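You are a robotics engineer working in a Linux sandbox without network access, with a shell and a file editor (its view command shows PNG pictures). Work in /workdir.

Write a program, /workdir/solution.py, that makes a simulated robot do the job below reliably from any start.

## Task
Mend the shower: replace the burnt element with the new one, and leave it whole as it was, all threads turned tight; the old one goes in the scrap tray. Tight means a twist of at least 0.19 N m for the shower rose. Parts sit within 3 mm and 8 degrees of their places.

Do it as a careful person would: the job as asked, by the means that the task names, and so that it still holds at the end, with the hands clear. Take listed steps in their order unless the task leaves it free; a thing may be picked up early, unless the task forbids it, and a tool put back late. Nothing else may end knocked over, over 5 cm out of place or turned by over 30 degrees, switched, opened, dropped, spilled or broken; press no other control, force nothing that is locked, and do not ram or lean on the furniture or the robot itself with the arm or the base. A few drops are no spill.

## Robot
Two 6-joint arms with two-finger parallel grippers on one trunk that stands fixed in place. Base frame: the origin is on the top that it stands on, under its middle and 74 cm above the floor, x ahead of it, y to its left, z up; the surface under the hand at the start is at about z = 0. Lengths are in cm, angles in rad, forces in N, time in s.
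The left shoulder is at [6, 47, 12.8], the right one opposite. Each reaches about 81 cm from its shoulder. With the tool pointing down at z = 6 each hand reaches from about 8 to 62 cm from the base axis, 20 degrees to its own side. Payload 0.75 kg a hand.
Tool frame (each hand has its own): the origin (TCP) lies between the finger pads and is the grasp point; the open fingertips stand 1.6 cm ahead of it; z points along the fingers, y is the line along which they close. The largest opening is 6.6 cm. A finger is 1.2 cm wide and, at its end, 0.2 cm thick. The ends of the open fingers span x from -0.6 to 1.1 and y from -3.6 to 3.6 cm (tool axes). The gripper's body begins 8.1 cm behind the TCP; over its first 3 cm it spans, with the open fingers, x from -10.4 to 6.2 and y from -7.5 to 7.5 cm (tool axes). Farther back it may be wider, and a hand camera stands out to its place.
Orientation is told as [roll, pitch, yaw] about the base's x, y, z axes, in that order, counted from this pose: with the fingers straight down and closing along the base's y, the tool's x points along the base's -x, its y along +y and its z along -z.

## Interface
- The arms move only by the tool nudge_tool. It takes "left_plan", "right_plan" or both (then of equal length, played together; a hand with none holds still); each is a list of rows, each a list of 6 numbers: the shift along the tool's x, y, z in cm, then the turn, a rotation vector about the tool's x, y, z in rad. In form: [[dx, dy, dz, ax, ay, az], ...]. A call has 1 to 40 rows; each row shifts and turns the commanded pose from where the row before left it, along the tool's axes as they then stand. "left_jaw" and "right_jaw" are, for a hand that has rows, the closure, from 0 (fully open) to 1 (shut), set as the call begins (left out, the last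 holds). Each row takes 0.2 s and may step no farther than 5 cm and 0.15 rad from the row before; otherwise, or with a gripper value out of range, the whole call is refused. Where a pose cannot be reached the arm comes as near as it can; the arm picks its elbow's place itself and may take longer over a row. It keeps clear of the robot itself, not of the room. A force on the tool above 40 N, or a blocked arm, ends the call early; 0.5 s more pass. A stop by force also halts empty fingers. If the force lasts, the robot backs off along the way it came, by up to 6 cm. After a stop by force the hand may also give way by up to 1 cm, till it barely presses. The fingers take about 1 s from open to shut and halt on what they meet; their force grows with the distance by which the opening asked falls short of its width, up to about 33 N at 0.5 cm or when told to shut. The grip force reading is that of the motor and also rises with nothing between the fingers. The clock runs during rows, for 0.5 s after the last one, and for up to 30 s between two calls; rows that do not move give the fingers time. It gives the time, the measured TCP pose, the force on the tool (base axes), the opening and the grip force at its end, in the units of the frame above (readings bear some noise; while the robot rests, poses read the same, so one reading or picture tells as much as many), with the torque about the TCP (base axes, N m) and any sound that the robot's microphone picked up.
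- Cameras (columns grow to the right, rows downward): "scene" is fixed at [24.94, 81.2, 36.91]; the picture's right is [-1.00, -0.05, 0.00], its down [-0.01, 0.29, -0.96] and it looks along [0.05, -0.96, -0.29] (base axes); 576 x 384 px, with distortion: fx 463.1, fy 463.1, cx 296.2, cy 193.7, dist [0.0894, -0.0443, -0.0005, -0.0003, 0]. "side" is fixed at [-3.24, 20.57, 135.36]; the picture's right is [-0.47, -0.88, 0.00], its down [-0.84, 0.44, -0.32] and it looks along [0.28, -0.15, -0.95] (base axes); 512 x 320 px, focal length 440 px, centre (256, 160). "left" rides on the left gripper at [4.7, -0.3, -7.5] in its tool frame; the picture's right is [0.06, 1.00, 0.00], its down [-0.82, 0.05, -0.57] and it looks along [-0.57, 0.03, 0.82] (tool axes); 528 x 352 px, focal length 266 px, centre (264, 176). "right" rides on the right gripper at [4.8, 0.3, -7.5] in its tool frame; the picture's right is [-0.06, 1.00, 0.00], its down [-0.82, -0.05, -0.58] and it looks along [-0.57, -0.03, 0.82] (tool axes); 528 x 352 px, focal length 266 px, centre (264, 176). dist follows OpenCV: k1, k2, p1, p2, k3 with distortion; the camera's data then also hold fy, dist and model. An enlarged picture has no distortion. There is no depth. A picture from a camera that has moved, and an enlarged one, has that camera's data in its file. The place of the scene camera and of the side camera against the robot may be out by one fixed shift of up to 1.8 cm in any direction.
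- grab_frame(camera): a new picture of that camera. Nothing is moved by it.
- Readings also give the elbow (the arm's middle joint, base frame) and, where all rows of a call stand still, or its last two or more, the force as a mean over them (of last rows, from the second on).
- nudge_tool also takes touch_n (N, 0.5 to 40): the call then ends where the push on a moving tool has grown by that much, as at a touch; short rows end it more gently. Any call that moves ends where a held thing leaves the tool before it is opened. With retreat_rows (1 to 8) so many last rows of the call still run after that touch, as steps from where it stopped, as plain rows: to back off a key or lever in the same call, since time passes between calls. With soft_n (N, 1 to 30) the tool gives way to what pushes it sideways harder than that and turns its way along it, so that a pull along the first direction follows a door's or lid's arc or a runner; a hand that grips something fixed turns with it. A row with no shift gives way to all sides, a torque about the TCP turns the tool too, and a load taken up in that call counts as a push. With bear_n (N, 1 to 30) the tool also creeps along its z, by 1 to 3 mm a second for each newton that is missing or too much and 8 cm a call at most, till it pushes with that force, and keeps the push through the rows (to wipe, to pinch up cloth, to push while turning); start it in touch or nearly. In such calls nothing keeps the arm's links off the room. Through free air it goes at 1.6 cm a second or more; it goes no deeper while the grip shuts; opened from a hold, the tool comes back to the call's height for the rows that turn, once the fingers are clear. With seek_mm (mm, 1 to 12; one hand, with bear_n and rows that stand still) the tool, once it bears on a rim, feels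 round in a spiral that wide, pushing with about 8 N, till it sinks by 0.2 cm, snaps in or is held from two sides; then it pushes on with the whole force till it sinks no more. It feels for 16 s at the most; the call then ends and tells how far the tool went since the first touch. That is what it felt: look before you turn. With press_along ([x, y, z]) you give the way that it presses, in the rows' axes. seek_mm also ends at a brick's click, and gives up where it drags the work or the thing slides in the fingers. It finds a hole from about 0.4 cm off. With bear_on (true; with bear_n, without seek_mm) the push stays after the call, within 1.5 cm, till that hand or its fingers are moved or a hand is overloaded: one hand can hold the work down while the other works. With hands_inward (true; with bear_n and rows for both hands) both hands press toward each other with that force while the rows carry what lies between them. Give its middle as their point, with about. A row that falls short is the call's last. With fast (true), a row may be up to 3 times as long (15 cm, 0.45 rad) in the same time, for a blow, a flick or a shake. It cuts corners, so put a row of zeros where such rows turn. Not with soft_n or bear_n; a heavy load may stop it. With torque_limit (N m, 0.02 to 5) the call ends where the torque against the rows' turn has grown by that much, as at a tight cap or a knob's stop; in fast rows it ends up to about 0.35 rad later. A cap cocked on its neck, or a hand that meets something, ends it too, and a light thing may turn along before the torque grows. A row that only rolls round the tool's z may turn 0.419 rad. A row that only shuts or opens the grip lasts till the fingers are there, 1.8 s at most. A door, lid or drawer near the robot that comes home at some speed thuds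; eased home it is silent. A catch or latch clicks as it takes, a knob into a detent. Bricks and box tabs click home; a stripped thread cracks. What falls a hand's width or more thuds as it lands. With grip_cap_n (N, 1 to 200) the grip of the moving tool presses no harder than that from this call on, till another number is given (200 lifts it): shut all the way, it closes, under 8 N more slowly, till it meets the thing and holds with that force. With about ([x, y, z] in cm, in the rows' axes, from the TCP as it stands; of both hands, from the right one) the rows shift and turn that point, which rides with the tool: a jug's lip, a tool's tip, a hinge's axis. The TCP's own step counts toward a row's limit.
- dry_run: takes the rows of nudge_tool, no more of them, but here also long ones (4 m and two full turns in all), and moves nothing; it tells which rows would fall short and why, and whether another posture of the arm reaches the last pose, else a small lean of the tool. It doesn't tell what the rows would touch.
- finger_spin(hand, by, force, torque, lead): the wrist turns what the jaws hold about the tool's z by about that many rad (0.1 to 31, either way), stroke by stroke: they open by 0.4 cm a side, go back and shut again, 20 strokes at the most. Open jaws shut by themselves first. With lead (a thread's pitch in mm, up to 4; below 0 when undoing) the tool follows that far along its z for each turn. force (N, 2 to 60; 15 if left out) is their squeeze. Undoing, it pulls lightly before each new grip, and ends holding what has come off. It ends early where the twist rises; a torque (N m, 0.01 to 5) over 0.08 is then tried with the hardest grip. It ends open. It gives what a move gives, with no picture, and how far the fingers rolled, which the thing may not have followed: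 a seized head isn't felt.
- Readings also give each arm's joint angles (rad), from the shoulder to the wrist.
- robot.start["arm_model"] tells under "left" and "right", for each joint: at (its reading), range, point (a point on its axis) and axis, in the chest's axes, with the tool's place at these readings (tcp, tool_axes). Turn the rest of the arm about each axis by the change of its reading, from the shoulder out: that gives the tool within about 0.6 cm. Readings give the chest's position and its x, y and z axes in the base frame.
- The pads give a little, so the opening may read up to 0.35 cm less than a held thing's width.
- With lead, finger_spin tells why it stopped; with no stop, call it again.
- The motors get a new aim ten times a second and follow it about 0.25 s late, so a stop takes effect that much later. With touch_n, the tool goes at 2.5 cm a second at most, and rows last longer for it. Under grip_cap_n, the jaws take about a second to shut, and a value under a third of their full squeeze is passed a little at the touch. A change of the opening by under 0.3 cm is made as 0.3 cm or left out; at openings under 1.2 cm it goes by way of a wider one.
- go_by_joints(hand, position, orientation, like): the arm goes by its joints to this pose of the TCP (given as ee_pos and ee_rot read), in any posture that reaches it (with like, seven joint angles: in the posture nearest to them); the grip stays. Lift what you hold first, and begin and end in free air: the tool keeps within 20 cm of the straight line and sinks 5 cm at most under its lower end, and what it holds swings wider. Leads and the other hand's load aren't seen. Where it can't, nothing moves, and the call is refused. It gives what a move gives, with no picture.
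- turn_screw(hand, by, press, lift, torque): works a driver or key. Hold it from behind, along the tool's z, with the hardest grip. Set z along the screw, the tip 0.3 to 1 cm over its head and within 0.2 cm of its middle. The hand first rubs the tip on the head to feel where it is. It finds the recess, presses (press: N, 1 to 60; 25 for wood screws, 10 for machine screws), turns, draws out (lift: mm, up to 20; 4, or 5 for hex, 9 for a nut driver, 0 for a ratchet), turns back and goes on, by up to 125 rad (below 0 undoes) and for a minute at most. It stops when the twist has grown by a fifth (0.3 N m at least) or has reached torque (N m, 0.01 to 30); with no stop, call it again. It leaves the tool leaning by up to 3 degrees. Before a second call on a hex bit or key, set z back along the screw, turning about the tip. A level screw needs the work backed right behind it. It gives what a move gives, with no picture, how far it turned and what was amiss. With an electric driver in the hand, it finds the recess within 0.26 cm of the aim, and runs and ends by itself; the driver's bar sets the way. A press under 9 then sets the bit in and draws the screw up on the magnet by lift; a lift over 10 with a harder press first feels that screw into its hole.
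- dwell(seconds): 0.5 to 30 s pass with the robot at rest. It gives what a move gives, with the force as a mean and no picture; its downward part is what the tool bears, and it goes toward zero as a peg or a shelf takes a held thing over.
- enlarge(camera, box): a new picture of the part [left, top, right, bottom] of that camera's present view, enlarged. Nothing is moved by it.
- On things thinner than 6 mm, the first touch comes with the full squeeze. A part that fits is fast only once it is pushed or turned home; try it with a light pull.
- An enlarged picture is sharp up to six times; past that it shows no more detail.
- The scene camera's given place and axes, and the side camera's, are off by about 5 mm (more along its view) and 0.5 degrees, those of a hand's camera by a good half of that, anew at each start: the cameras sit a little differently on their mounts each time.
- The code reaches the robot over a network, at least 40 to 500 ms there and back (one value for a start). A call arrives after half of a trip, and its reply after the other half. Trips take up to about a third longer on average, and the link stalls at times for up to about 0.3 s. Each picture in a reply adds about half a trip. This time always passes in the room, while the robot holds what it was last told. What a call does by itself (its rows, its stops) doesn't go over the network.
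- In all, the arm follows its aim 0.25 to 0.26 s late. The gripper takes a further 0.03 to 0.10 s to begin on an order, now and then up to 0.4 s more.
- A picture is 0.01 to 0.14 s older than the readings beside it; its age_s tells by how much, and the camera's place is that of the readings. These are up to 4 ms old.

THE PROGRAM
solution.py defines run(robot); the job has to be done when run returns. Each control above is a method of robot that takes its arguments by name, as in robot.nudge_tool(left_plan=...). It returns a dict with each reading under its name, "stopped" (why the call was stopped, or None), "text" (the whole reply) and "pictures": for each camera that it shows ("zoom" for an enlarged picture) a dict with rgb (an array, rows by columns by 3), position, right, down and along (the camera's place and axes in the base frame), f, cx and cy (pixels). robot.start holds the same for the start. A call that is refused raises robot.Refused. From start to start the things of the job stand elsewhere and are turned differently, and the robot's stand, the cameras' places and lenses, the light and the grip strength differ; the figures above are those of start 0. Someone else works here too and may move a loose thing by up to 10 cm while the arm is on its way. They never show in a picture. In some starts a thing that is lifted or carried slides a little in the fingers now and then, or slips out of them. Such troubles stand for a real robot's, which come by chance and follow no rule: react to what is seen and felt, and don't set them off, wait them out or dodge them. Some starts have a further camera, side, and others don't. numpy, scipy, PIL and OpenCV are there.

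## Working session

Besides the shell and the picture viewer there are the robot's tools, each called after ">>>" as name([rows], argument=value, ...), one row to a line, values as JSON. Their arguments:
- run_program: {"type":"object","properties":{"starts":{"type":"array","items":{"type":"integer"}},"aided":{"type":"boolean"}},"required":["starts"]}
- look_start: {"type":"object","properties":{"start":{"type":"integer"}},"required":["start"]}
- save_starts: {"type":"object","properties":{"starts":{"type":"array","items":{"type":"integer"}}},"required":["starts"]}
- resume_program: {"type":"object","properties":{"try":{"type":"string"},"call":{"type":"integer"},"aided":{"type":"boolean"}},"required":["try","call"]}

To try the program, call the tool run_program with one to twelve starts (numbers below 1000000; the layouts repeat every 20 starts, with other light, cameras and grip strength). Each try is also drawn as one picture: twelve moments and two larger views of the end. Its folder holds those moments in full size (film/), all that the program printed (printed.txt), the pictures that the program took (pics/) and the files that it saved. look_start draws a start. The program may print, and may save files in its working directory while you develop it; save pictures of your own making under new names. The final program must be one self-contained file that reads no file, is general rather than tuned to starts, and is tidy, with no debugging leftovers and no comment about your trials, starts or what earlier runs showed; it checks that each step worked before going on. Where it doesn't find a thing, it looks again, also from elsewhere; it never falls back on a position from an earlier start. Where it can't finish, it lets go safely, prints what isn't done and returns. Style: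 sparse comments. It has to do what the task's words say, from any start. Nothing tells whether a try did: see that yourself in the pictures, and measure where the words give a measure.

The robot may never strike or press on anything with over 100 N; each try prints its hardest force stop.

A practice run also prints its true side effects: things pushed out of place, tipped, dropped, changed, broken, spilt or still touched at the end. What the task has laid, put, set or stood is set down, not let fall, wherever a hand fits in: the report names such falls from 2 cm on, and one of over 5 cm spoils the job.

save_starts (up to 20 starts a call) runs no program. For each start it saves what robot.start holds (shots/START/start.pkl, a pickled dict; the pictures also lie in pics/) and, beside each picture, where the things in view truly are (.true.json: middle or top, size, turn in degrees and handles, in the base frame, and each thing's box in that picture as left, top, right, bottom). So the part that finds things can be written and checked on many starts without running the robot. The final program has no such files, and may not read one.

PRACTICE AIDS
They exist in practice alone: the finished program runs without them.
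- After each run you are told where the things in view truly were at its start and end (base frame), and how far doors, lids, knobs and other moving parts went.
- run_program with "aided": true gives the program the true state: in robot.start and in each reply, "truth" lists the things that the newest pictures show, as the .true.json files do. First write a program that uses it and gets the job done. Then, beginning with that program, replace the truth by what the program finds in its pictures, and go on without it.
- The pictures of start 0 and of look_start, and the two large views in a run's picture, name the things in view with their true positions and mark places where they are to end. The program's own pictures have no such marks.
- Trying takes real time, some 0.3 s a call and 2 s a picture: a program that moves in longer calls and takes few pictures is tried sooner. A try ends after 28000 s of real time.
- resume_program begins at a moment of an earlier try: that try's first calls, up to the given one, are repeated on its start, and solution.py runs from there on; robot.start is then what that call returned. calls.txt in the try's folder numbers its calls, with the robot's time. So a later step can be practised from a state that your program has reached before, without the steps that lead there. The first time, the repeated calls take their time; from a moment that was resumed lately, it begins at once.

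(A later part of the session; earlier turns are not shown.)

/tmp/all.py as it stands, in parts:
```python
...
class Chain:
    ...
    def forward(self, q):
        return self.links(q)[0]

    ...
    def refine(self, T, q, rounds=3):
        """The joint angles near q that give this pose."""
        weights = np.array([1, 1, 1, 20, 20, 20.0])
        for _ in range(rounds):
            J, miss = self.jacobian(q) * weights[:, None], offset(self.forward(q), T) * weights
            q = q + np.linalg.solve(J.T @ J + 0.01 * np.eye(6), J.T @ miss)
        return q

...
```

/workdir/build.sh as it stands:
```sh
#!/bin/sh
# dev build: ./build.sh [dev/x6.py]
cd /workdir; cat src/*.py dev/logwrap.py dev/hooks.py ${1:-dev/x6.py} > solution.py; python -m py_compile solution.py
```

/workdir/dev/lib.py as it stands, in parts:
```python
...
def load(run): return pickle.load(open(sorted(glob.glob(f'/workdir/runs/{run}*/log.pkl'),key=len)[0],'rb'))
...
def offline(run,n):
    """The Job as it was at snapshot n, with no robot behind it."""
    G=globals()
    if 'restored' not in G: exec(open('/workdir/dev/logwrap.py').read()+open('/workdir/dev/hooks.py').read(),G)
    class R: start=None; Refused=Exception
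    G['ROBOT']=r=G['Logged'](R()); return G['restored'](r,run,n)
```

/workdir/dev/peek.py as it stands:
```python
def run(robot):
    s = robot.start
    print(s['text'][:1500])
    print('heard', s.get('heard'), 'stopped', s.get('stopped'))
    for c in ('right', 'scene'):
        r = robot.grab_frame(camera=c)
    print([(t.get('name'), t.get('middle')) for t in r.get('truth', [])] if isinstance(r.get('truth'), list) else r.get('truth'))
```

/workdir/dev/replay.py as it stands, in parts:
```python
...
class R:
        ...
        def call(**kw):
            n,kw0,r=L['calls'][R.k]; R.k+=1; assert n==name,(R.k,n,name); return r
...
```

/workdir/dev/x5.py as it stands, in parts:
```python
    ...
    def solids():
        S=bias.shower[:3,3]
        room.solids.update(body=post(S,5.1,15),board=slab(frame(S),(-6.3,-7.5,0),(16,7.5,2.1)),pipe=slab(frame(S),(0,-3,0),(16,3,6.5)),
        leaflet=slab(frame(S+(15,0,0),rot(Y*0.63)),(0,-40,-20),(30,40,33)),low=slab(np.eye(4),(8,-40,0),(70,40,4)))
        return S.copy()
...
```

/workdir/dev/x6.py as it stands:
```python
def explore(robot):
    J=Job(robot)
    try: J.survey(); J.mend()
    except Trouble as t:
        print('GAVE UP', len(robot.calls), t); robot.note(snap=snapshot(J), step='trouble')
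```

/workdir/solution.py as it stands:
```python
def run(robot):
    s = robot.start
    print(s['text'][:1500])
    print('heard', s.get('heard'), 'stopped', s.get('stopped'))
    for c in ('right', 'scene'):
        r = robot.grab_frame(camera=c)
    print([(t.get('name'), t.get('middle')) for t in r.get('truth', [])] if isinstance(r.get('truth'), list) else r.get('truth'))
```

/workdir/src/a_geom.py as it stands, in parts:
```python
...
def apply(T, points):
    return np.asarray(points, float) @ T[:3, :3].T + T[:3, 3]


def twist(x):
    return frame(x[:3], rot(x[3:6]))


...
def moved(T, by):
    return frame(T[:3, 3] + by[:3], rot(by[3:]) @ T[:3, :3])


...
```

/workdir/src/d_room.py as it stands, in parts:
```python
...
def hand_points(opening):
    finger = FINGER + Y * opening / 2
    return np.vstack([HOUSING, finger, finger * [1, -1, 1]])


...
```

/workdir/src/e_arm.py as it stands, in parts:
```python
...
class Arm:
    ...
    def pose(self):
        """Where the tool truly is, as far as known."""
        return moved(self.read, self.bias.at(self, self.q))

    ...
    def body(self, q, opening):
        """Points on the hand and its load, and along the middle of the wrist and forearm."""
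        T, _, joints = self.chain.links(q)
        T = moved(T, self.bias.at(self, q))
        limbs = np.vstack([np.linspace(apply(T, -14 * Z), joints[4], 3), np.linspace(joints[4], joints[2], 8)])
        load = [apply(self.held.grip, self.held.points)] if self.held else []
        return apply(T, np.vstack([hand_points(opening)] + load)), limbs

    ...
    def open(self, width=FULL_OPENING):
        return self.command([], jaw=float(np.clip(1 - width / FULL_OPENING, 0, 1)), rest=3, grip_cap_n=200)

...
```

```bash
cd /workdir && cat src/g_bench.py src/d_room.py src/f_things.py
```

```text
# ---------------------------------------------------------------- looking and finding

HOMES = {'left': frame((18, 32, 22), tool_axes(-0.9)), 'right': frame((24, -34, 22), tool_axes(0.6))}
PITCH, TURNS = 0.2, 3.05  # of the rose's thread
SWEEPS = {'right': [(17, -22), (30, -27), (43, -25), (17, -2), (38, 0)], 'left': [(19, 14), (31, 20), (44, 12)]}


class Bench:
    """What is known of the things on the table, and the looking that finds it out."""

    def __init__(self, robot):
        self.bias, self.room, self.table = Bias(), Room(), TableMap()
        self.left, self.right = (Arm(robot, hand, self.bias, self.room) for hand in ('left', 'right'))
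        self.rose = make_round('rose', WHITE, ROSE_SHAPE, ROSE, 6.9, SEAT)
        self.cup = make_round('cup', BLUE, CUP_SHAPE, CUP, 4.6, FLOOR)
        self.burnt, self.new = make_element('burnt element', SOOT), make_element('new element', WHITE)
        self.tray = make_tray()
        self.things = [self.rose, self.cup, self.burnt, self.new, self.tray]
        self.seated, self.busy, self.blobs = [self.burnt, self.cup, self.rose], None, []
        self.undone = 0.0  # the turns by which the rose is unscrewed
        for arm in (self.left, self.right):
            self.room.solids[arm.hand + ' base'] = post(arm.chain.shoulder, 12, 5)
            self.room.solids[arm.hand + ' shoulder'] = post(arm.chain.shoulder, 10, 12)

    @property
    def shower(self):
        return self.bias.shower

    def record(self, thing, pose):
        thing.pose = pose
        self.room.solids.pop(thing.name, None)
        if pose is not None:
            self.room.solids[thing.name] = thing.solid()
            thing.last_seen = apply(pose, thing.middle)

    def sitting(self, part):
        """Where a seated part is in the shower: the rose rises as it is unscrewed."""
        return shifted(part.seat, (part is self.rose) * np.clip(self.undone, 0, TURNS) * PITCH * Z)

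    def record_shower(self):
        at = self.shower
        self.room.solids.update(board=slab(at, BOARD[0] - Z, BOARD[1]), body=post(at[:3, 3], 5.05, NECK_TOP),
                                pipe=slab(at, (0, -2.8, 0), (16, 2.8, 6.4)))
        for part in self.seated:
            self.record(part, at @ self.sitting(part))
        self.record_leaflet()

    def record_leaflet(self):
        """Enters the sloping space behind the shower, but for where the table was seen bare."""
        slope = slab(self.shower @ frame(15 * X, rot(0.63 * Y)), (0, -40, -20), (30, 32, 33))
        room = self.table.room_around(smallest=7)
        self.room.solids['leaflet'] = lambda points: np.maximum(slope(points), room(points) - 0.5)

    def use(self, arm):
        """Sends the other arm home."""
        if self.busy not in (None, arm):
            self.rest(self.busy)
        self.busy = arm
        return arm

    def rest(self, arm):
        arm.travel(HOMES[arm.hand])
        arm.stand()

    def visit(self, arm, target, distance, azimuth, tilt):
        pose = self.use(arm).vantage(np.array(target, float), distance, azimuth, tilt)
        if pose is not None:
            with contextlib.suppress(Blocked):
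                arm.travel(pose)
                return True
        return False

    def shower_shape(self, arm):
        """The shower with its parts, as the hand's load covers it."""
        shape = BASE_SHAPE
        for part in self.seated:
            shape += (part.shape.blank() if part is self.burnt else part.shape).at(self.sitting(part))
        if arm.held:
            shape += arm.held.shape.blank().at(inv(self.shower) @ arm.pose @ arm.held.grip)
        return shape

    def see_shower(self, arm, view=None):
        """Corrects the arm's idea of where it is by a sight of the shower."""
        view = view or arm.look()
        known = sum(sighting[0] is arm for sighting in self.bias.sightings)
        spread = [1] * 3 + [0.05] * 3 if known < 2 else [0.25] * 3 + [0.01] * 3
        fit = locate(view, self.shower_shape(arm), [self.shower], 5 if known < 1 else 1.2, spread)
        if fit.support > 0.55 and fit.count > 40:
            self.bias.add(arm, fit)
            view.pose = arm.pose @ arm.mount
        return fit.support > 0.55

    def find_shower(self):
        arm, whole = self.right, self.shower_shape(self.right)
        round_part = ROSE_SHAPE.at(self.rose.seat)
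        for target in [(31, -10), (31, -24), (31, 4), (20, -10), (42, -12), (20, -24)]:
            if not self.visit(arm, (*target, 6), 32, arm.facing(np.array([*target, 0])), 0.55):
                continue
            view = arm.look()
            places = [frame((*place, 0)) for place in lattice(np.subtract(target, 12), np.add(target, 12), 7)]
            for rose in search_outline(view, round_part, places, 5, 3):
                turns = [rose @ frame(axes=rot(Z * angle)) for angle in np.arange(36) * np.pi / 18]
                fit = locate(view, whole, turns, 2, [1.5] * 3 + [0.06] * 3, 2)
                if fit.support > 0.7 and fit.count > 100:
                    self.bias.add(arm, fit)
                    self.bias.recentre()
                    return
        raise Trouble('the shower was not found')

    def survey(self):
        """Calibrates the cameras, finds the shower, learns the arms' errors from it and maps the table."""
        self.room.solids['unseen'] = slab(np.eye(4), (8, -40, 0), (70, 40, 15))
        self.right.stand()
        for arm in (self.left, self.right):
            self.rest(arm)
            for shift in (Y, -Y, X, None):
                if arm.calibrate():
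                    break
                if shift is None:
                    raise Trouble(f'the {arm.hand} camera does not show its fingers')
                arm.travel(shifted(HOMES[arm.hand], 7 * shift))
            self.rest(arm)
        self.find_shower()
        self.room.solids['unseen'] = slab(np.eye(4), (8, -40, 0), (70, 40, 3))
        for arm, views in ((self.right, [(0.5, 0.7, 27), (-0.7, 0.7, 27), (-0.4, 0.4, 24), (0.2, 1.0, 23)]),
                           (self.left, [(0, 0.8, 32), (0.35, 1.0, 27), (-0.3, 1.05, 25)])):
            seen = 0
            for swing, tilt, distance in views:
                self.record_shower()
                middle = apply(self.shower, 7 * Z)
                if self.visit(arm, middle, distance, arm.facing(middle) + swing, tilt):
                    seen += self.see_shower(arm)
                    self.bias.recentre()
            if seen < 2:
                raise Trouble(f'the {arm.hand} camera does not show the shower')
        self.record_shower()
        self.sweep()

    def scan(self, arm):
        """Adds a picture to the table map, and lists the unexplained blobs in it by their tints."""
        view = arm.look()
        for thing in self.things:
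            if thing.pose is not None or thing is arm.held:
                view.hide(apply(arm.pose @ thing.grip if thing is arm.held else thing.pose, thing.points), 2)
        bare, tints = view.bare(), view.tint()
        self.table.note(view, bare)
        view.hide(apply(self.shower, lattice(*BOARD, 30)), 3)
        view.hide(apply(self.shower, np.vstack([ring(5.1, z, 16)[:, :3] for z in (2, NECK_TOP)])), 3)
        for thing in self.things:
            mask = ~bare & ~view.hidden & thing.tinted(tints, 0.1)
            labels, count = ndimage.label(ndimage.binary_opening(mask, np.ones((6, 6))))
            for label in range(1, count + 1):
                middle = np.argwhere(labels == label).mean(0)[::-1]
                place, ray = view.on_plane(middle, thing.size.min() / 2), view.rays(middle)
                area = (labels == label).sum() * (ray @ view.pose[:3, 2]) / view.scale_at(place) ** 2
                if ray[2] < -0.6 and in_box(place, *TableMap.BOUNDS):
                    self.blobs.append((thing.name, place, area))

    def sweep(self, swing=0.0):
        """Maps the table anew."""
        self.table, self.blobs = TableMap(), []
        for arm in sorted((self.left, self.right), key=lambda arm: arm is not self.busy):
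            for target in SWEEPS[arm.hand]:
                azimuth = swing * arm.facing(np.array([*target, 0]))
                if self.visit(arm, (*target, 0), 33, azimuth, 0.25):
                    self.scan(arm)
        self.record_clutter()

    def record_clutter(self):
        known = [(self.room.solids['board'], 1.5), (self.room.solids['body'], 3)]
        known += [(thing.solid(), 1.2) for thing in self.things if thing.pose is not None]
        self.room.solids['unseen'] = self.table.clutter(known)
        self.record_leaflet()

    def over_shower(self, place, rim=0.0):
        return length(apply(inv(self.shower), place)[:2]) < NECK_OUTER + rim

    def perches(self, thing, place):
        """Groups of poses in which the thing may have come to rest near this place."""
        if thing is self.tray:
            return thing.resting(place)
        if place[2] > SEAT:
            seat, across = shifted(self.shower @ thing.seat, 0.5 * Z), thing.resting(place, NECK_TOP)[-1]
            tipped = [[pose @ frame(thing.middle, rot(Y * tip)) @ frame(-thing.middle) for pose in across[::2]]
                      for tip in (0.3, -0.3)]
            return [[seat], across] + tipped
        tops = [0.0] + [BOARD[1, 2]] * bool(self.room.solids['board'](place[None])[0] < 2)
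        return [group for top in tops for group in thing.resting(place, top)]

    def spot(self, arm, thing, groups, reach, enough=0.7):
        """Looks for the thing near these groups of poses from where the arm stands."""
        span = lattice(-np.ones(3), np.ones(3), 3) * [1, 1, 0.5] * (thing.size.max() / 2 + reach)
        view, fits = arm.look(apply(groups[0][0], thing.middle) + span, 0), []
        if arm.held:
            view.hide(apply(arm.pose @ arm.held.grip, arm.held.points), 3)
        for poses in groups:
            if (thing.round or len(poses) == 1) and reach > 2:
                shifts = 0.7 * reach * lattice((-1, -1), (1, 1), 2)
                poses = [shifted(pose, [*by, 0]) for pose in poses for by in shifts]
            upward, level_top = abs(poses[0][2, :3]), poses[0][2, 3] < SEAT - 2
            turns = (0.02 if level_top else 0.15) + 0.15 * upward + 0.15 * Z * (upward[2] < 0.5)
            shape = TOPPLED_ROSE_SHAPE if thing is self.rose and upward[2] < 0.8 else thing.shape
            fits.append(locate(view, shape, poses, reach, np.r_[[0.6] * 3, turns]))
        fits = [fit for fit in fits if fit.support > enough and fit.count > 40 and thing.looks_right(view, fit.pose)]
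        if fits:
            self.record(thing, max(fits, key=lambda fit: fit.support).pose)
        return bool(fits)

    def inspect(self, thing, place, reach, arms=None):
        """Takes a close look for the thing at this place."""
        for arm in arms or sorted((self.left, self.right), key=lambda arm: length(place - arm.chain.shoulder)):
            for swing, tilt in ((0, 0.25), (-0.6, 0.45)):
                if not self.visit(arm, place, 5 + 1.5 * (thing.size.max() + reach), arm.facing(place) + swing, tilt):
                    break
                if self.spot(arm, thing, self.perches(thing, place), reach):
                    self.scan(arm)
                    self.record_clutter()
                    return True
            else:
                return False
        return False

    def likely_places(self, thing):
        """Places to look for a thing, with how far it may be from them: the likeliest first."""
        area, top = thing.size.prod() / thing.size.min(), apply(self.shower, (NECK_TOP + 1) * Z)
        if thing.last_seen is not None:
            if self.over_shower(thing.last_seen, 2):
                yield top, 3
            else:
                yield thing.last_seen * [1, 1, 0] + Z, 5
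        for swing in (0.0, 1.0):
            if swing or thing.last_seen is not None:
                self.sweep(swing)
            tried = [other.solid() for other in self.things if other.pose is not None]
            tried += [self.room.solids[name] for name in ('trunk', 'leaflet', 'left base', 'right base')]
            for name, place, size in sorted(self.blobs, key=lambda blob: abs(np.log(blob[2] / area))):
                if name == thing.name and 0.2 < size / area < 6 and all(solid(place[None]) > 0.6 for solid in tried):
                    tried.append(post(place, 2.8, 2))
                    yield place, 2 + abs(size - area) ** 0.5 / 2
        if thing.last_seen is not None:
            for place in ring(9, 1, 6, centre=thing.last_seen[:2])[:, :3]:
                yield place, 5
        if self.tray.pose is not None:
            yield self.tray.pose[:3, 3] + Z, 4
        for place in apply(self.shower, lattice((-6, -7, 3), (10, 7, 3), 12)[::2]):
            yield place, 4.5
        yield top, 3

    def find(self, thing):
        """Finds a thing whose place is not known, or no longer."""
        self.record(thing, None)
        if thing.last_seen is not None:
            self.room.solids['astray'] = post(thing.last_seen, 14, thing.size.max())
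        found = any(self.inspect(thing, place, reach) for place, reach in self.likely_places(thing))
        self.room.solids.pop('astray', None)
        if not found:
            raise Trouble(f'the {thing.name} was not found')


# ---------------------------------------------------------------- what the hands must keep clear of

def lattice(low, high, spacing):
    axes = [np.linspace(a, b, int((b - a) / spacing) + 2) for a, b in zip(low, high)]
    return np.stack(np.meshgrid(*axes), -1).reshape(-1, len(axes))


HOUSING = np.vstack([lattice((-4, -7.5, -11), (3, 7.5, -8.1), 3), lattice((-10.4, -3, -12), (-4, 3, -8.1), 3),
                     lattice((3, -3, -11), (6.2, 3, -7.5), 3)])
FINGER = np.array([(x, y, 1.6 - back) for back in (0, 1, 2, 3.5, 5, 6.5, 8)
                   for x in (-0.4 - 0.37 * back, 0.6 + 0.2 * back) for y in (0.1 * back, 0.17 + 0.45 * back)])


def hand_points(opening):
    finger = FINGER + Y * opening / 2
    return np.vstack([HOUSING, finger, finger * [1, -1, 1]])


def post(centre, radius, top):
    def distance(points):
        sides = np.c_[np.linalg.norm(points[:, :2] - centre[:2], axis=1) - radius, points[:, 2] - top]
        return np.linalg.norm(np.maximum(sides, 0), axis=1) + np.minimum(sides.max(1), 0)
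    return distance


def slab(pose, low, high):
    def distance(points):
        local = apply(inv(pose), points)
        sides = np.maximum(np.subtract(low, local), local - high)
        return np.linalg.norm(np.maximum(sides, 0), axis=1) + np.minimum(sides.max(1), 0)
    return distance


def cloud(centres, radius):
    tree = cKDTree(centres)
    return lambda points: tree.query(points)[0] - radius


class Room:
    """Named solids, each a function from points to their distances."""

    def __init__(self):
        self.solids = {'table': lambda points: points[:, 2], 'trunk': post(np.zeros(2), 5.5, 45)}

    def distance(self, points, but=()):
        return min(solid(points).min() for name, solid in self.solids.items() if name not in but)


class TableMap:
    """The cells of the table top that some picture has shown bare."""

    CELL, BOUNDS = 0.4, np.array([[0.0, -52, 0], [64, 48, 5]])
    PLACES = BOUNDS[0] + CELL * np.indices((160, 250, 1))[..., 0].transpose(1, 2, 0)

    def __init__(self):
        self.bare = np.zeros(self.PLACES.shape[:2], bool)

    def note(self, view, bare):
        pixels, local = view.project(self.PLACES), apply(inv(view.pose), self.PLACES)
        steep = np.linalg.norm(local, axis=-1) < 1.8 * view.pose[2, 3]
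        shown = (local[..., 2] > 1) & view.shows(pixels)
        self.bare |= steep & shown & (view.sample(bare * np.float32(1), pixels) > 0.9)

    def room_around(self, known=(), smallest=1.2):
        """A function that gives the free radius round points, known solids and smaller spots left aside."""
        free, places = self.bare.copy(), self.PLACES.reshape(-1, 3) + Z
        for solid, rim in known:
            free |= (solid(places) < rim).reshape(free.shape)
        free = ndimage.grey_closing(free, round(smallest / self.CELL), mode='nearest')
        radius = ndimage.distance_transform_edt(np.pad(free, 1))[1:-1, 1:-1] * self.CELL
        return lambda points: ndimage.map_coordinates(radius, (points - self.BOUNDS[0]).T[:2] / self.CELL, order=1)

    def clutter(self, known, height=2.0):
        """A solid for the low things that stand wherever the table was not seen bare."""
        room = self.room_around(known)
        return lambda points: np.hypot(room(points), np.maximum(points[:, 2] - height, 0))


# ---------------------------------------------------------------- the loose things

WHITE, BLUE, RED, SOOT = (0.12, 0.03), (-0.38, 0.48), (1.0, 0.0), (0.28, 0.03)  # tints, counted from the table's


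class Thing:
    """pose is its place in the room, grip its place in the tool that holds it, seat its place in the shower.

    rests are groups of poses in which it may lie on a top; it is gripped where it is width wide, hold above its foot.
    """

    def __init__(self, name, tint, shape, corners, points, rests, width=0.0, hold=0.0, seat=0.0):
        self.name, self.tint, self.shape, self.points, self.rests = name, tint, shape, points, rests
        self.low, self.high = np.array(corners, float)
        self.middle, self.size = (self.low + self.high) / 2, self.high - self.low
        self.width, self.hold, self.seat = width, hold, frame(Z * seat)
        self.round = self.size[0] == self.size[1]
        self.pose = self.grip = self.last_seen = None
        self.done, self.misses = False, 0

    @property
    def upright(self):
        return self.pose[2, 2] > 0.8

    @property
    def on_edge(self):
        """Whether an element lies with one pin above the other."""
        return not self.round and abs(self.pose[2, 1]) > 0.7

    def resting(self, place, height=0.0):
        """Its rests with its middle over this place, on a top of this height."""
        return [[shifted(rest, (place - apply(rest, self.middle)) * [1, 1, 0] + height * Z) for rest in group]
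                for group in self.rests]

    def laid(self, axes):
        """The pose nearest to these axes in which it lies on the table, its middle over the origin."""
        rest = min((rest for group in self.resting(np.zeros(3)) for rest in group if rest[2, 2] < 0.5),
                   key=lambda rest: angle_between(rest[:3, 2], axes[:, 2]) + abs(abs(rest[2, 1]) - abs(axes[2, 1])))
        return frame(rest[:3, 3], turn_onto(axes[:, 2], rest[:3, 2]) @ axes)

    def solid(self):
        if self.round and self.upright:
            return post(self.pose[:3, 3], self.high[0], self.pose[2, 3] + self.high[2])
        return slab(self.pose, self.low, self.high)

    def tinted(self, tints, slack=0.0):
        return np.linalg.norm(tints - self.tint, axis=-1) < 0.15 + 0.25 * length(self.tint) + slack

    def looks_right(self, view, pose):
        """Whether the picture has its colour where it would be in this pose."""
        body = view.project(apply(pose, self.middle + self.size * lattice(-np.ones(3), np.ones(3), 0.3) / 4))
        body = body[view.shows(body)]
        if not len(body) or not self.tinted(np.median(view.sample(view.tint(), body), 0)):
            return False
        pale = np.percentile(view.sample(view.rgb, body).mean(-1), 80) > 60
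        return self.tint not in (WHITE, SOOT) or pale == (self.tint == WHITE)


def lying(height, count, dip=0.0, roll=0.0):
    """Poses on the side, the foot's middle at this height and the top dipped by an angle."""
    turns = np.arange(count) * 2 * np.pi / count
    return [frame(Z * height, rot(Z * turn) @ rot(-Y * (np.pi / 2 + dip)) @ rot(Z * roll)) for turn in turns]


def make_element(name, tint):
    corners = (-0.95, -1.3, -PIN_LENGTH), (0.95, 1.3, CORE[-1][1])
    on_edge, flat = lying(1.33, 40, 0.08, np.pi / 2), lying(0.95, 40)
    return Thing(name, tint, ELEMENT_SHAPE, corners, lattice(*corners, 3), [on_edge, flat], 1.9, 2.5, PEDESTAL_TOP)


def make_round(name, tint, shape, profile, hold, seat):
    (radius, rim), narrow, top = profile[1], profile[-2][0], profile[-1][1]
    dip = np.arctan2(radius - narrow, top - rim)
    rests = [[np.eye(4)], lying(radius * np.cos(dip) + rim * np.sin(dip), 24, dip)]
    points = np.vstack([ring(r, z, 12)[:, :3] for r, z in profile])
    corners = (-radius, -radius, 0), (radius, radius, top)
    return Thing(name, tint, shape, corners, points, rests, 2 * narrow, hold, seat)


def make_tray():
    turns = [frame(axes=rot(Z * turn)) for turn in np.arange(18) * np.pi / 18]
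    return Thing('scrap tray', RED, TRAY_SHAPE, TRAY, lattice(*TRAY, 3), [turns])
```

```bash
cd /workdir
tail -32 runs/054_start617/calls.txt | tr '\n' ';'; ./build.sh; cat dev/replay.py; cat dev/tr.py
```

```text
392 597.9 s nudge_tool;393 606.5 s nudge_tool;394 607.3 s nudge_tool;395 609.5 s nudge_tool;396 617.6 s nudge_tool;397 621.5 s nudge_tool;398 622.9 s nudge_tool;399 624.3 s nudge_tool;400 625.7 s nudge_tool;401 627.1 s nudge_tool;402 628.5 s nudge_tool;403 629.9 s nudge_tool;404 631.4 s nudge_tool;405 632.8 s nudge_tool;406 634.2 s nudge_tool;407 635.6 s nudge_tool;408 637.0 s nudge_tool;409 638.4 s nudge_tool;410 639.8 s nudge_tool;411 641.2 s nudge_tool;412 642.6 s nudge_tool;413 644.0 s nudge_tool;414 645.4 s nudge_tool;415 646.8 s nudge_tool;416 648.0 s nudge_tool;417 649.4 s nudge_tool;418 650.6 s nudge_tool;419 651.8 s nudge_tool;420 653.0 s nudge_tool;421 656.1 s nudge_tool;422 656.2 s grab_frame;423 658.6 s nudge_tool;# replay.py RUN : runs the dev build against the logged replies (only while the code makes the same calls), to add snapshots
import sys,pickle,os,glob
d=sorted(glob.glob(f'/workdir/runs/{sys.argv[1]}*'),key=len)[0]; L=pickle.load(open(d+'/log.pkl','rb'))
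class R:
    start=L['start']; k=0
    class Refused(Exception): pass
    def __getattr__(s,name):
        def call(**kw):
            n,kw0,r=L['calls'][R.k]; R.k+=1; assert n==name,(R.k,n,name); return r
        return call
os.makedirs('/tmp/rp',exist_ok=True); os.chdir('/tmp/rp'); G={}; exec(compile(open('/workdir/solution.py').read(),'/workdir/solution.py','exec'),G); G['run'](R())
exec(open('/workdir/dev/lib.py').read())
def trace(run,a,b,h='right'):
    L=load(run); st=L['start']; c=Chain(st['arm_model'][h],np.array(st['chest position'])); C=readpose(st,h); 
    for i,(name,kw,r) in enumerate(L['calls']):
        if name!='nudge_tool' or h+'_plan' not in kw: continue
        for row in kw[h+'_plan']: C=C@twist(np.array(row))
        T=readpose(r,h); q=np.array(r[h+'_joint angles'])[c.used]
        if a<=i<=b: print(i,len(kw[h+'_plan']),kw.get(h+'_jaw'),T[:3,3],'lag',np.round((c.refine(C,q)-c.refine(T,q))*1000).astype(int),'q6 %.2f'%q[5],np.round(r[h+'_contact_force']),r[h+'_ft_torque'][2],r[h+'_grip_width'],r.get('heard') or '',(r['stopped'] or '')[:300])
        if r['stopped']: C=T
if __name__=='__main__': trace(sys.argv[1],int(sys.argv[2]),int(sys.argv[3]),*sys.argv[4:])
```

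>>> run_program(starts=[614,617], aided=true)

```text
start 614: the program ran to its end; ended at 747 s after 452 calls; force stops 0; side effects: none; picture: runs/057_start614/film.png
truly, at the start (base frame, cm): new element middle [12.2, -5.7, 1.0], turned 169.0 degrees; shower rose middle [26.5, -5.0, 11.1], turned -90.0 degrees; shower scrap top [26.5, 28.0, 0.4], turned -90.0 degrees; slotted block middle [25.0, 12.0, 0.8], turned -90.0 degrees; scrap tray middle [26.5, 28.0, 1.5], turned -90.0 degrees; shower leaflet middle [55.5, -1.6, 13.3], turned -90.0 degrees
truly, at the end (base frame, cm): new element middle [42.3, -18.2, 1.2], turned -32.0 degrees; shower rose middle [26.5, -5.0, 11.1], turned 64.0 degrees; burnt element middle [27.9, 28.4, 1.4], turned -137.0 degrees; shower scrap top [26.5, 28.0, 0.4], turned -90.0 degrees; scrap tray middle [26.5, 28.0, 1.5], turned -90.0 degrees; slotted block middle [25.0, 12.0, 0.8], turned -90.0 degrees
trouble: lost the rose 88
trouble: lost the rose 110
real 491 s

start 617: the program ran to its end; ended at 696 s after 443 calls; force stops 0; side effects: none; picture: runs/057_start617/film.png
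truly, at the start (base frame, cm): new element middle [25.1, -4.9, 1.0], turned -112.0 degrees; shower rose middle [36.5, -10.0, 11.1], turned -90.0 degrees; shower scrap top [36.5, 23.0, 0.4], turned -90.0 degrees; slotted block middle [35.0, 7.0, 0.8], turned -90.0 degrees; scrap tray middle [36.5, 23.0, 1.5], turned -90.0 degrees; shower leaflet middle [62.2, -21.1, 13.3], turned -98.0 degrees
truly, at the end (base frame, cm): new element middle [36.5, -10.0, 10.5], turned 90.0 degrees; shower rose middle [36.5, -10.0, 11.1], turned 34.0 degrees; burnt element middle [36.7, 23.6, 1.4], turned -132.0 degrees; shower scrap top [36.5, 23.0, 0.4], turned -90.0 degrees; scrap tray middle [36.5, 23.0, 1.5], turned -90.0 degrees; slotted block middle [35.0, 7.0, 0.8], turned -90.0 degrees; shower leaflet middle [62.2, -21.1, 13.3], turned -98.0 degrees
trouble: lost the new element 190
real 463 s
```

```bash
cd /workdir && cat dev/lib.py; grep -n '!!\|TROUBLE\|> fit\|> put_\|> take_\|> scrap' runs/057_start614/trace.txt | cut -c1-200; echo; grep -n '!!\|TROUBLE\|> fit\|> put_\|> take_\|> scrap' runs/057_start617/trace.txt | cut -c1-200; cat src/d_chain.py
```

```text
import glob, pickle, sys, os
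src=''.join(open(f).read() for f in sorted(glob.glob('/workdir/src/*.py')))
exec(compile(src,'<src>','exec'))
np.set_printoptions(precision=3, suppress=True, linewidth=200)
def load(run): return pickle.load(open(sorted(glob.glob(f'/workdir/runs/{run}*/log.pkl'),key=len)[0],'rb'))
def readpose(r,h): return frame(r[h+'_ee_pos'], Rotation.from_euler('xyz', r[h+'_ee_rot']).as_matrix()@TOOL_DOWN)
def draw(view, model=None, pose=None, img=None, color=(255,0,255), k=1):
    if img is None:
        img=view.rgb.copy(); img[view.hidden]=img[view.hidden]//2+np.uint8([0,0,90])
        if k!=1: img=cv2.resize(img,None,fx=k,fy=k,interpolation=cv2.INTER_CUBIC)
    if model is not None:
        e,px,n,s=outline(view,model,pose)
        for p in px[view.shows(px)]: cv2.circle(img,(int(round((p[0]+.5)*k-.5)),int(round((p[1]+.5)*k-.5))),1 if k>1 else 0,color,-1); 
        if k==1:
            for p in px[view.shows(px)]: img[int(round(p[1])):int(round(p[1]))+2,int(round(p[0])):int(round(p[0]))+2]=color
    return img
def sheet(ims, out='/workdir/pics/m.png', cols=3, w=None):
    if w: ims=[cv2.resize(i,(w,int(w*2/3)),interpolation=cv2.INTER_AREA) for i in ims]
    h,w=max(i.shape[0] for i in ims),max(i.shape[1] for i in ims); rows=(len(ims)+cols-1)//cols
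    W=np.zeros((rows*h,cols*w,3),np.uint8)
    for k,i in enumerate(ims): W[k//cols*h:k//cols*h+i.shape[0],k%cols*w:k%cols*w+i.shape[1]]=i
    cv2.imwrite(out,W[...,::-1])
def label(img,t): 
    img=np.ascontiguousarray(img); cv2.putText(img,str(t),(4,16),0,0.5,(0,0,0),3); cv2.putText(img,str(t),(4,16),0,0.5,(255,255,0),1); return img
def mounts(L):
    out={}
    for s in L['shots']:
        if s['tag']=='finger' and s['box'] is not None and s['r'][s['cam']+'_grip_width']>6:
            h=s['cam']; v=View(s['pic']); v.pose=inv(readpose(s['r'],h))@v.pose; m=fingers_model(s['r'][h+'_grip_width'])
            p=search_outline(v,m,[np.eye(4)],0.9)[0]; f=fit_outline(v,m,p,[.4,.4,.4,.005,.005,.005],(20,12,8,5,3,2),prior=np.eye(4))
            out[h]=(v.pose,inv(f.pose)@v.pose,f.support)
    return out
def bundle(V, poses, maker, d, free, reaches, spread=(1,1,1,.08,.08,.08), sig=0.5):
    d=dict(d); d0=dict(d); poses=list(poses); pri=list(poses); spread=np.array(spread,float)
    for reach in reaches:
        data=[]
        for v,p in zip(V,poses):
            eye=apply(inv(p),v.pose[:3,3]); full=maker(d)(eye,False); e,f,n,w=match_edges(v,maker(d),p,reach)
            data.append((eye,cKDTree(full[:,:6]).query(e[:,:6])[1],f,n,w,len(full)))
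        for it in range(3):
            H=np.eye(len(free))/sig**2; g=np.array([d[k]-d0[k] for k in free])/sig**2; keep=[]; allm=[]
            for v,p,p0,(eye,idx,f,n,w,N) in zip(V,poses,pri,data):
                def miss(pts,x=np.zeros(6)): return ((v.project(apply(p@twist(x),pts))-f)*n).sum(1)
                def pts(dd):
                    E=maker(dd)(eye,False); return E[idx,:3] if len(E)==N else None
                P=pts(d)
                if P is None: keep.append(None); continue
                m=miss(P); Jp=np.array([miss(P,s)-m for s in np.eye(6)*1e-4]).T*1e4
                Jd=np.array([(lambda Q: miss(Q)-m if Q is not None else 0*m)(pts({**d,k:d[k]+1e-4})) for k in free]).T*1e4
                W=w/(1+(m/(.35*reach))**2)**2; allm.append(m[w>.4])
                A=Jp.T@(Jp*W[:,None])+np.diag(spread**-2); B=Jp.T@(Jd*W[:,None]); a=Jp.T@(W*m)+untwist(inv(p0)@p)/spread**2
                H+=Jd.T@(Jd*W[:,None])-B.T@np.linalg.solve(A,B); g+=Jd.T@(W*m)-B.T@np.linalg.solve(A,a); keep.append((A,B,a))
            dx=-np.linalg.solve(H,g)
            for k,x in zip(free,dx): d[k]+=x
            poses=[p if k is None else p@twist(-np.linalg.solve(k[0],k[2]+k[1]@dx)) for p,k in zip(poses,keep)]
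    print({k:round(float(d[k]),3) for k in free},'med',np.median(abs(np.concatenate(allm))))
    return d,poses
def noted_views(L,*tags):
    V=[]
    for n in L['notes']:
        if n.get('tag') in tags:
            name,kw,r=L['calls'][n['n']-1]; pic=list(r['pictures'].values())[0]
            v=View(pic,n['pose']); hide_fingers(v,n['tool'],n.get('opening',6.59)); v.n=n; V.append(v)
    return V
def offline(run,n):
    """The Job as it was at snapshot n, with no robot behind it."""
    G=globals()
    if 'restored' not in G: exec(open('/workdir/dev/logwrap.py').read()+open('/workdir/dev/hooks.py').read(),G)
    class R: start=None; Refused=Exception
    G['ROBOT']=r=G['Logged'](R()); return G['restored'](r,run,n)
22:48 > take_rose_off
34:88 !! right stopped in row 3 (right hand): the held thing left the tool; the commanded pose is now the measured one  [ 5.4 11.1  5.9] 0.0
35:88 TROUBLE lost the rose
46:97 > take_rose_off
50:110 !! right stopped in row 14 (right hand): the held thing left the tool; the commanded pose is now the measured one  [-4.1 -9.4 -3.7] 0.0
51:110 TROUBLE lost the rose
62:119 > take_rose_off
77:154 > take_cup_off
82:166 !! right  pop [ 0.7 -0.3 -9.3] 3.99
93:188 > scrap_burnt
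103:207 !! left  pop [-2.5  3.1 -9.5] 1.72
120:235 > fit_new
132:254 > fit right    
172:289 !! right  snap [ 4.2  3.9 11.9] 1.78
182:298 > put_cup_back
185:299 !! right  pop [ 1.7 -0.8  6.8] 6.6
190:316 > fit right    
223:348 !! right  snap [ 4.7 14.1 21.9] 3.96
232:357 > put_rose_back
253:421 !! right stopped in row 23 (right hand): the torque grew by the amount asked; the commanded pose is now the measured on  [3.9 9.6 5.9] 5.35

13:42 > take_rose_off
31:99 > take_cup_off
36:113 !! right  pop [ 0.   1.6 -8.8] 4.07
47:136 > scrap_burnt
55:155 !! left  pop [-7.9 14.1  0.1] 1.76
74:184 > fit_new
84:190 TROUBLE lost the new element
99:215 > fit_new
115:264 > fit right    
148:295 !! right  snap [ 7.7  9.2 10.9] 1.78
158:304 > put_cup_back
165:318 > fit right    
198:345 !! right  snap [11.6 12.  19.5] 4.0
207:354 > put_rose_back
228:416 !! right stopped in row 12 (right hand): the torque grew by the amount asked; the commanded pose is now the measured on  [ 8.3 11.2  8.6] 5.35


# ---------------------------------------------------------------- kinematics

def angle_about(axis, a, b):
    """The turn about axis that takes a toward b."""
    return float(np.arctan2(np.cross(a, b) @ axis, a @ b - (a @ axis) * (b @ axis)))


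class Chain:
    """One arm's six joints, from the robot's own description of them."""

    def __init__(self, model, chest):
        self.used = [i for i, axis in enumerate(model['axis']) if any(axis)]
        self.limits = np.array(model['range'])[self.used]
        self.axes = unit(np.array(model['axis'])[self.used])
        self.points = np.array(model['point'])[self.used] + chest
        self.tool = frame(np.array(model['tcp']) + chest, nearest_rotation(np.array(model['tool_axes']).T))
        self.tool, self.axes, self.points = self.links(-np.array(model['at'])[self.used])
        self.shoulder, self.elbow, self.wrist = self.points[[1, 2, 4]]
        self.wrist_in_tool = apply(inv(self.tool), self.wrist)
        self.roll_sense = np.sign(self.axes[5] @ self.tool[:3, 2])

    def links(self, q):
        """The tool's pose and each joint's axis and place."""
        T, axes, points = np.eye(4), [], []
        for axis, point, angle in zip(self.axes, self.points, q):
            axes.append(T[:3, :3] @ axis)
            points.append(apply(T, point))
            R = rot(axis * angle)
            T = T @ frame(point - R @ point, R)
        return T @ self.tool, np.array(axes), np.array(points)

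    def forward(self, q):
        return self.links(q)[0]

    def jacobian(self, q):
        T, axes, points = self.links(q)
        return np.vstack([np.cross(axes, T[:3, 3] - points).T, axes.T])

    def inverse(self, T):
        """Joint angles with the elbow up and the wrist bent down, or None if out of reach."""
        upper, fore = self.elbow - self.shoulder, self.wrist - self.elbow
        reach = apply(T, self.wrist_in_tool) - self.shoulder
        cosine = (reach @ reach - upper @ upper - fore @ fore) / (2 * length(upper) * length(fore))
        if abs(cosine) > 1:
            return None
        a = self.axes
        q = np.zeros(6)
        q[2] = np.arccos(cosine) - angle_about(a[2], upper, fore)
        q[0] = angle_about(a[0], np.cross(a[1], Z), reach)
        q[1] = angle_about(a[1], upper + rot(a[2] * q[2]) @ fore, rot(-a[0] * q[0]) @ reach)
        arm = rot(a[0] * q[0]) @ rot(a[1] * q[1]) @ rot(a[2] * q[2])
        wrist = arm.T @ T[:3, :3] @ self.tool[:3, :3].T
        q[4] = angle_between(a[5], wrist @ a[5])
        q[3] = angle_about(a[3], np.cross(a[4], a[5]), wrist @ a[5])
        rest = rot(-a[4] * q[4]) @ rot(-a[3] * q[3]) @ wrist
        q[5] = angle_about(a[5], a[4], rest @ a[4])
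        return self.refine(T, q, 1)

    def refine(self, T, q, rounds=3):
        """The joint angles near q that give this pose."""
        weights = np.array([1, 1, 1, 20, 20, 20.0])
        for _ in range(rounds):
            J, miss = self.jacobian(q) * weights[:, None], offset(self.forward(q), T) * weights
            q = q + np.linalg.solve(J.T @ J + 0.01 * np.eye(6), J.T @ miss)
        return q

    def margin(self, q):
        """How far the posture is from the joints' stops, a straight elbow and a straight wrist."""
        return min((q - self.limits[:, 0]).min(), (self.limits[:, 1] - q).min(), q[2] - 0.25, q[4] - 0.2)
```

```bash
cd /workdir && cat > dev/route1.py <<'EOF'
exec(open('/workdir/dev/lib.py').read())
run,n=sys.argv[1],int(sys.argv[2])
J=offline(run,n); a=J.right; L=load(run)
print('solids',list(J.room.solids)); print('pose',a.pose[:3,3],'q',a.q,'aim',a.aim,'slack',a.slack,'strain',a.strain)
name,kw,r=L['calls'][n]; rows=kw['right_plan']; print(len(rows),'rows')
C=a.chain.forward(a.aim); q=a.aim; lead=a.aim-a.q
def dense(opening):
    P=hand_points(opening)[len(HOUSING):]; out=[]
    for f in (P[:28],P[28:]):
        f=f.reshape(7,4,3)
        for k in range(6):
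            for s in np.linspace(0,1,5):
                c=f[k]*(1-s)+f[k+1]*s
                for u in np.linspace(0,1,6):
                    for v in (0,.5,1): out.append((c[0]*(1-v)+c[1]*v)*(1-u)+(c[2]*(1-v)+c[3]*v)*u)
    return np.array(out)
D=dense(6.6); el=J.room.solids['new element']
for i,row in enumerate([[0]*6]+rows[:14]):
    for s in (.25,.5,.75,1):
        T=C@twist(np.array(row)*s); q=a.chain.refine(T,q); qq=q-lead
        P=moved(a.chain.forward(qq),a.bias.at(a,qq))
        if i and s<1 or s==1: print(i,s,qq,P[:3,3],'sparse %.2f dense %.2f gap %.2f'%(el(a.body(qq,6.6)[0]).min(),el(apply(P,D)).min(),a.gap(qq)))
    C=T
EOF
python3 dev/route1.py 057_start614 298 | head -60
```

```text
Traceback (most recent call last):
  File "/workdir/dev/route1.py", line 3, in <module>
    J=offline(run,n); a=J.right; L=load(run)
                                   ~~~~^^^^^
  File "<string>", line 5, in load
IndexError: list index out of range
```

```bash
cd /workdir && ls runs/057_start614 runs/057_start617; ls runs/051_start718; df -h /workdir | tail -1; cat runs/057_start614/printed.txt
```

```text
runs/057_start614:
calls.txt
film
film.png
log.pkl
pics
printed.txt
solution.py
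trace.txt

runs/057_start617:
calls.txt
film
film.png
log.pkl
pics
printed.txt
solution.py
trace.txt
calls.txt
film
film.png
log.pkl
pics
printed.txt
solution.py
trace.txt
/dev/vda        252G   12G   70G  15% /
trouble: lost the rose 88
trouble: lost the rose 110
real 491 s
```

```bash
cd /workdir && sed -i 's/^run,n=/RUN,n=/; s/offline(run,n)/offline(RUN,n)/; s/load(run)/load(RUN)/' dev/route1.py && python3 dev/route1.py 057_start614 298 | head -60
```

```text
solids ['table', 'trunk', 'left base', 'left shoulder', 'right base', 'right shoulder', 'rose', 'cup', 'burnt element', 'scrap tray', 'board', 'body', 'pipe', 'new element', 'leaflet', 'unseen', 'left']
pose [22.538 -5.268 14.663] q [ 1.549  0.323  1.686 -0.916  1.355  1.937] aim [ 1.549  0.297  1.693 -0.914  1.345  1.935] slack [ 0.    -0.01   0.002  0.002 -0.003  0.003] strain [0.    0.    0.    0.    0.    0.001]
22 rows
0 1 [ 1.549  0.323  1.686 -0.916  1.355  1.937] [22.538 -5.268 14.663] sparse 3.02 dense 3.02 gap -2.16
1 0.25 [ 1.549  0.326  1.685 -0.916  1.356  1.936] [22.549 -5.26  14.586] sparse 2.99 dense 2.99 gap -2.18
1 0.5 [ 1.549  0.328  1.685 -0.917  1.357  1.935] [22.56  -5.252 14.509] sparse 2.97 dense 2.97 gap -2.20
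1 0.75 [ 1.549  0.331  1.684 -0.917  1.357  1.935] [22.572 -5.244 14.432] sparse 2.95 dense 2.95 gap -2.22
1 1 [ 1.549  0.333  1.683 -0.918  1.358  1.934] [22.583 -5.236 14.355] sparse 2.93 dense 2.93 gap -2.24
2 0.25 [ 1.531  0.326  1.691 -0.899  1.349  1.892] [23.085 -5.705 14.145] sparse 2.22 dense 2.22 gap -1.48
2 0.5 [ 1.512  0.32   1.697 -0.88   1.342  1.85 ] [23.587 -6.175 13.935] sparse 1.54 dense 1.54 gap -0.71
2 0.75 [ 1.494  0.314  1.703 -0.861  1.335  1.807] [24.088 -6.646 13.725] sparse 0.87 dense 0.87 gap 0.06
2 1 [ 1.475  0.309  1.707 -0.843  1.33   1.764] [24.588 -7.119 13.515] sparse 0.21 dense 0.21 gap 0.21
3 0.25 [ 1.457  0.302  1.715 -0.824  1.321  1.722] [25.026 -7.595 13.324] sparse -0.30 dense -0.30 gap -0.30
3 0.5 [ 1.438  0.295  1.721 -0.805  1.314  1.68 ] [25.464 -8.072 13.132] sparse -0.70 dense -0.70 gap -0.70
3 0.75 [ 1.42   0.29   1.726 -0.787  1.307  1.638] [25.9   -8.551 12.941] sparse -0.81 dense -0.95 gap -0.81
3 1 [ 1.401  0.285  1.731 -0.768  1.302  1.594] [26.336 -9.03  12.749] sparse -0.87 dense -0.95 gap -0.87
4 0.25 [ 1.383  0.278  1.738 -0.749  1.293  1.553] [26.715 -9.505 12.578] sparse -0.63 dense -0.90 gap -0.63
4 0.5 [ 1.365  0.271  1.745 -0.731  1.285  1.511] [27.094 -9.98  12.406] sparse -0.62 dense -0.94 gap -0.62
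4 0.75 [ 1.346  0.266  1.75  -0.712  1.279  1.468] [ 27.471 -10.457  12.234] sparse -0.28 dense -0.84 gap -0.28
4 1 [ 1.327  0.261  1.755 -0.693  1.273  1.425] [ 27.848 -10.935  12.062] sparse -0.16 dense -0.80 gap -0.16
5 0.25 [ 1.309  0.254  1.762 -0.675  1.265  1.383] [ 28.174 -11.401  11.912] sparse -0.22 dense -0.69 gap -0.22
5 0.5 [ 1.291  0.247  1.768 -0.656  1.257  1.341] [ 28.5   -11.869  11.761] sparse 0.08 dense -0.62 gap 0.08
5 0.75 [ 1.272  0.241  1.774 -0.637  1.251  1.298] [ 28.825 -12.337  11.61 ] sparse 0.36 dense -0.42 gap 0.25
5 1 [ 1.254  0.236  1.779 -0.619  1.245  1.255] [ 29.149 -12.806  11.459] sparse 0.25 dense -0.29 gap 0.06
6 0.25 [ 1.235  0.229  1.786 -0.6    1.237  1.213] [ 29.43  -13.258  11.331] sparse 0.41 dense -0.15 gap 0.41
6 0.5 [ 1.217  0.223  1.792 -0.581  1.229  1.171] [ 29.71  -13.711  11.202] sparse 0.69 dense -0.00 gap 0.38
6 0.75 [ 1.199  0.217  1.798 -0.563  1.223  1.128] [ 29.989 -14.165  11.073] sparse 1.04 dense 0.26 gap 0.71
6 1 [ 1.18   0.212  1.803 -0.544  1.217  1.085] [ 30.268 -14.619  10.943] sparse 1.04 dense 0.50 gap 0.85
7 0.25 [ 1.162  0.205  1.81  -0.525  1.208  1.044] [ 30.511 -15.054  10.837] sparse 1.21 dense 0.77 gap 1.16
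7 0.5 [ 1.143  0.199  1.816 -0.507  1.201  1.001] [ 30.753 -15.489  10.73 ] sparse 1.52 dense 1.05 gap 1.52
7 0.75 [ 1.125  0.193  1.822 -0.488  1.194  0.959] [ 30.995 -15.924  10.623] sparse 1.91 dense 1.33 gap 1.77
7 1 [ 1.106  0.188  1.826 -0.469  1.189  0.915] [ 31.236 -16.36   10.516] sparse 2.04 dense 1.62 gap 2.04
8 0.25 [ 1.088  0.181  1.833 -0.451  1.18   0.874] [ 31.449 -16.774  10.432] sparse 2.26 dense 1.95 gap 2.26
8 0.5 [ 1.07   0.175  1.84  -0.432  1.173  0.832] [ 31.661 -17.189  10.348] sparse 2.56 dense 2.34 gap 2.56
8 0.75 [ 1.051  0.169  1.845 -0.413  1.166  0.789] [ 31.873 -17.604  10.264] sparse 2.90 dense 2.76 gap 2.90
8 1 [ 1.032  0.164  1.85  -0.394  1.161  0.746] [ 32.084 -18.019  10.179] sparse 3.28 dense 3.19 gap 3.28
9 0.25 [ 1.014  0.157  1.857 -0.376  1.152  0.704] [ 32.274 -18.412  10.119] sparse 3.67 dense 3.64 gap 3.67
9 0.5 [ 0.996  0.15   1.864 -0.358  1.144  0.662] [ 32.465 -18.805  10.058] sparse 4.08 dense 4.08 gap 3.77
9 0.75 [ 0.977  0.145  1.869 -0.339  1.138  0.619] [ 32.654 -19.199   9.996] sparse 4.46 dense 4.50 gap 3.71
9 1 [ 0.959  0.139  1.874 -0.32   1.132  0.576] [ 32.843 -19.593   9.934] sparse 4.81 dense 4.93 gap 3.67
10 0.25 [ 0.94   0.133  1.881 -0.301  1.124  0.534] [ 33.018 -19.965   9.897] sparse 5.19 dense 5.35 gap 3.66
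10 0.5 [ 0.922  0.126  1.887 -0.283  1.116  0.492] [ 33.193 -20.338   9.859] sparse 5.58 dense 5.79 gap 3.67
10 0.75 [ 0.904  0.12   1.893 -0.264  1.11   0.45 ] [ 33.368 -20.711   9.82 ] sparse 5.99 dense 6.22 gap 3.70
10 1 [ 0.885  0.115  1.898 -0.245  1.104  0.406] [ 33.541 -21.085   9.781] sparse 6.41 dense 6.67 gap 3.75
11 0.25 [ 0.867  0.108  1.905 -0.227  1.096  0.365] [ 33.708 -21.439   9.767] sparse 6.84 dense 7.10 gap 3.54
11 0.5 [ 0.848  0.102  1.911 -0.208  1.088  0.323] [ 33.875 -21.794   9.751] sparse 7.28 dense 7.55 gap 3.29
11 0.75 [ 0.83   0.096  1.917 -0.189  1.082  0.28 ] [ 34.041 -22.149   9.736] sparse 7.73 dense 8.00 gap 3.05
11 1 [ 0.811  0.091  1.922 -0.17   1.076  0.236] [ 34.206 -22.504   9.719] sparse 8.18 dense 8.45 gap 2.82
12 0.25 [ 0.793  0.084  1.929 -0.152  1.068  0.195] [ 34.37  -22.845   9.728] sparse 8.64 dense 8.90 gap 2.63
12 0.5 [ 0.775  0.078  1.935 -0.134  1.06   0.153] [ 34.533 -23.185   9.735] sparse 9.11 dense 9.35 gap 2.45
12 0.75 [ 0.756  0.072  1.941 -0.115  1.053  0.11 ] [ 34.696 -23.525   9.742] sparse 9.58 dense 9.81 gap 2.29
12 1 [ 0.737  0.067  1.946 -0.095  1.048  0.067] [ 34.858 -23.866   9.748] sparse 10.05 dense 10.28 gap 2.14
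13 0.25 [ 0.719  0.06   1.952 -0.078  1.039  0.025] [ 35.023 -24.197   9.779] sparse 10.53 dense 10.74 gap 2.02
13 0.5 [ 0.701  0.054  1.959 -0.059  1.032 -0.017] [ 35.188 -24.527   9.808] sparse 11.02 dense 11.21 gap 1.93
13 0.75 [ 0.682  0.048  1.964 -0.04   1.025 -0.06 ] [ 35.352 -24.858   9.837] sparse 11.51 dense 11.68 gap 1.86
13 1 [ 0.664  0.042  1.969 -0.021  1.02  -0.103] [ 35.516 -25.189   9.866] sparse 12.00 dense 12.16 gap 1.80
14 0.25 [ 0.645  0.036  1.976 -0.003  1.011 -0.144] [ 35.686 -25.516   9.918] sparse 12.50 dense 12.63 gap 1.80
14 0.5 [ 0.627  0.029  1.982  0.016  1.004 -0.186] [ 35.855 -25.842   9.969] sparse 13.00 dense 13.12 gap 1.81
14 0.75 [ 0.609  0.023  1.988  0.035  0.997 -0.229] [ 36.024 -26.169  10.019] sparse 13.51 dense 13.60 gap 1.85
14 1 [ 0.59   0.018  1.993  0.054  0.991 -0.273] [ 36.192 -26.495  10.069] sparse 14.01 dense 14.09 gap 1.90
```

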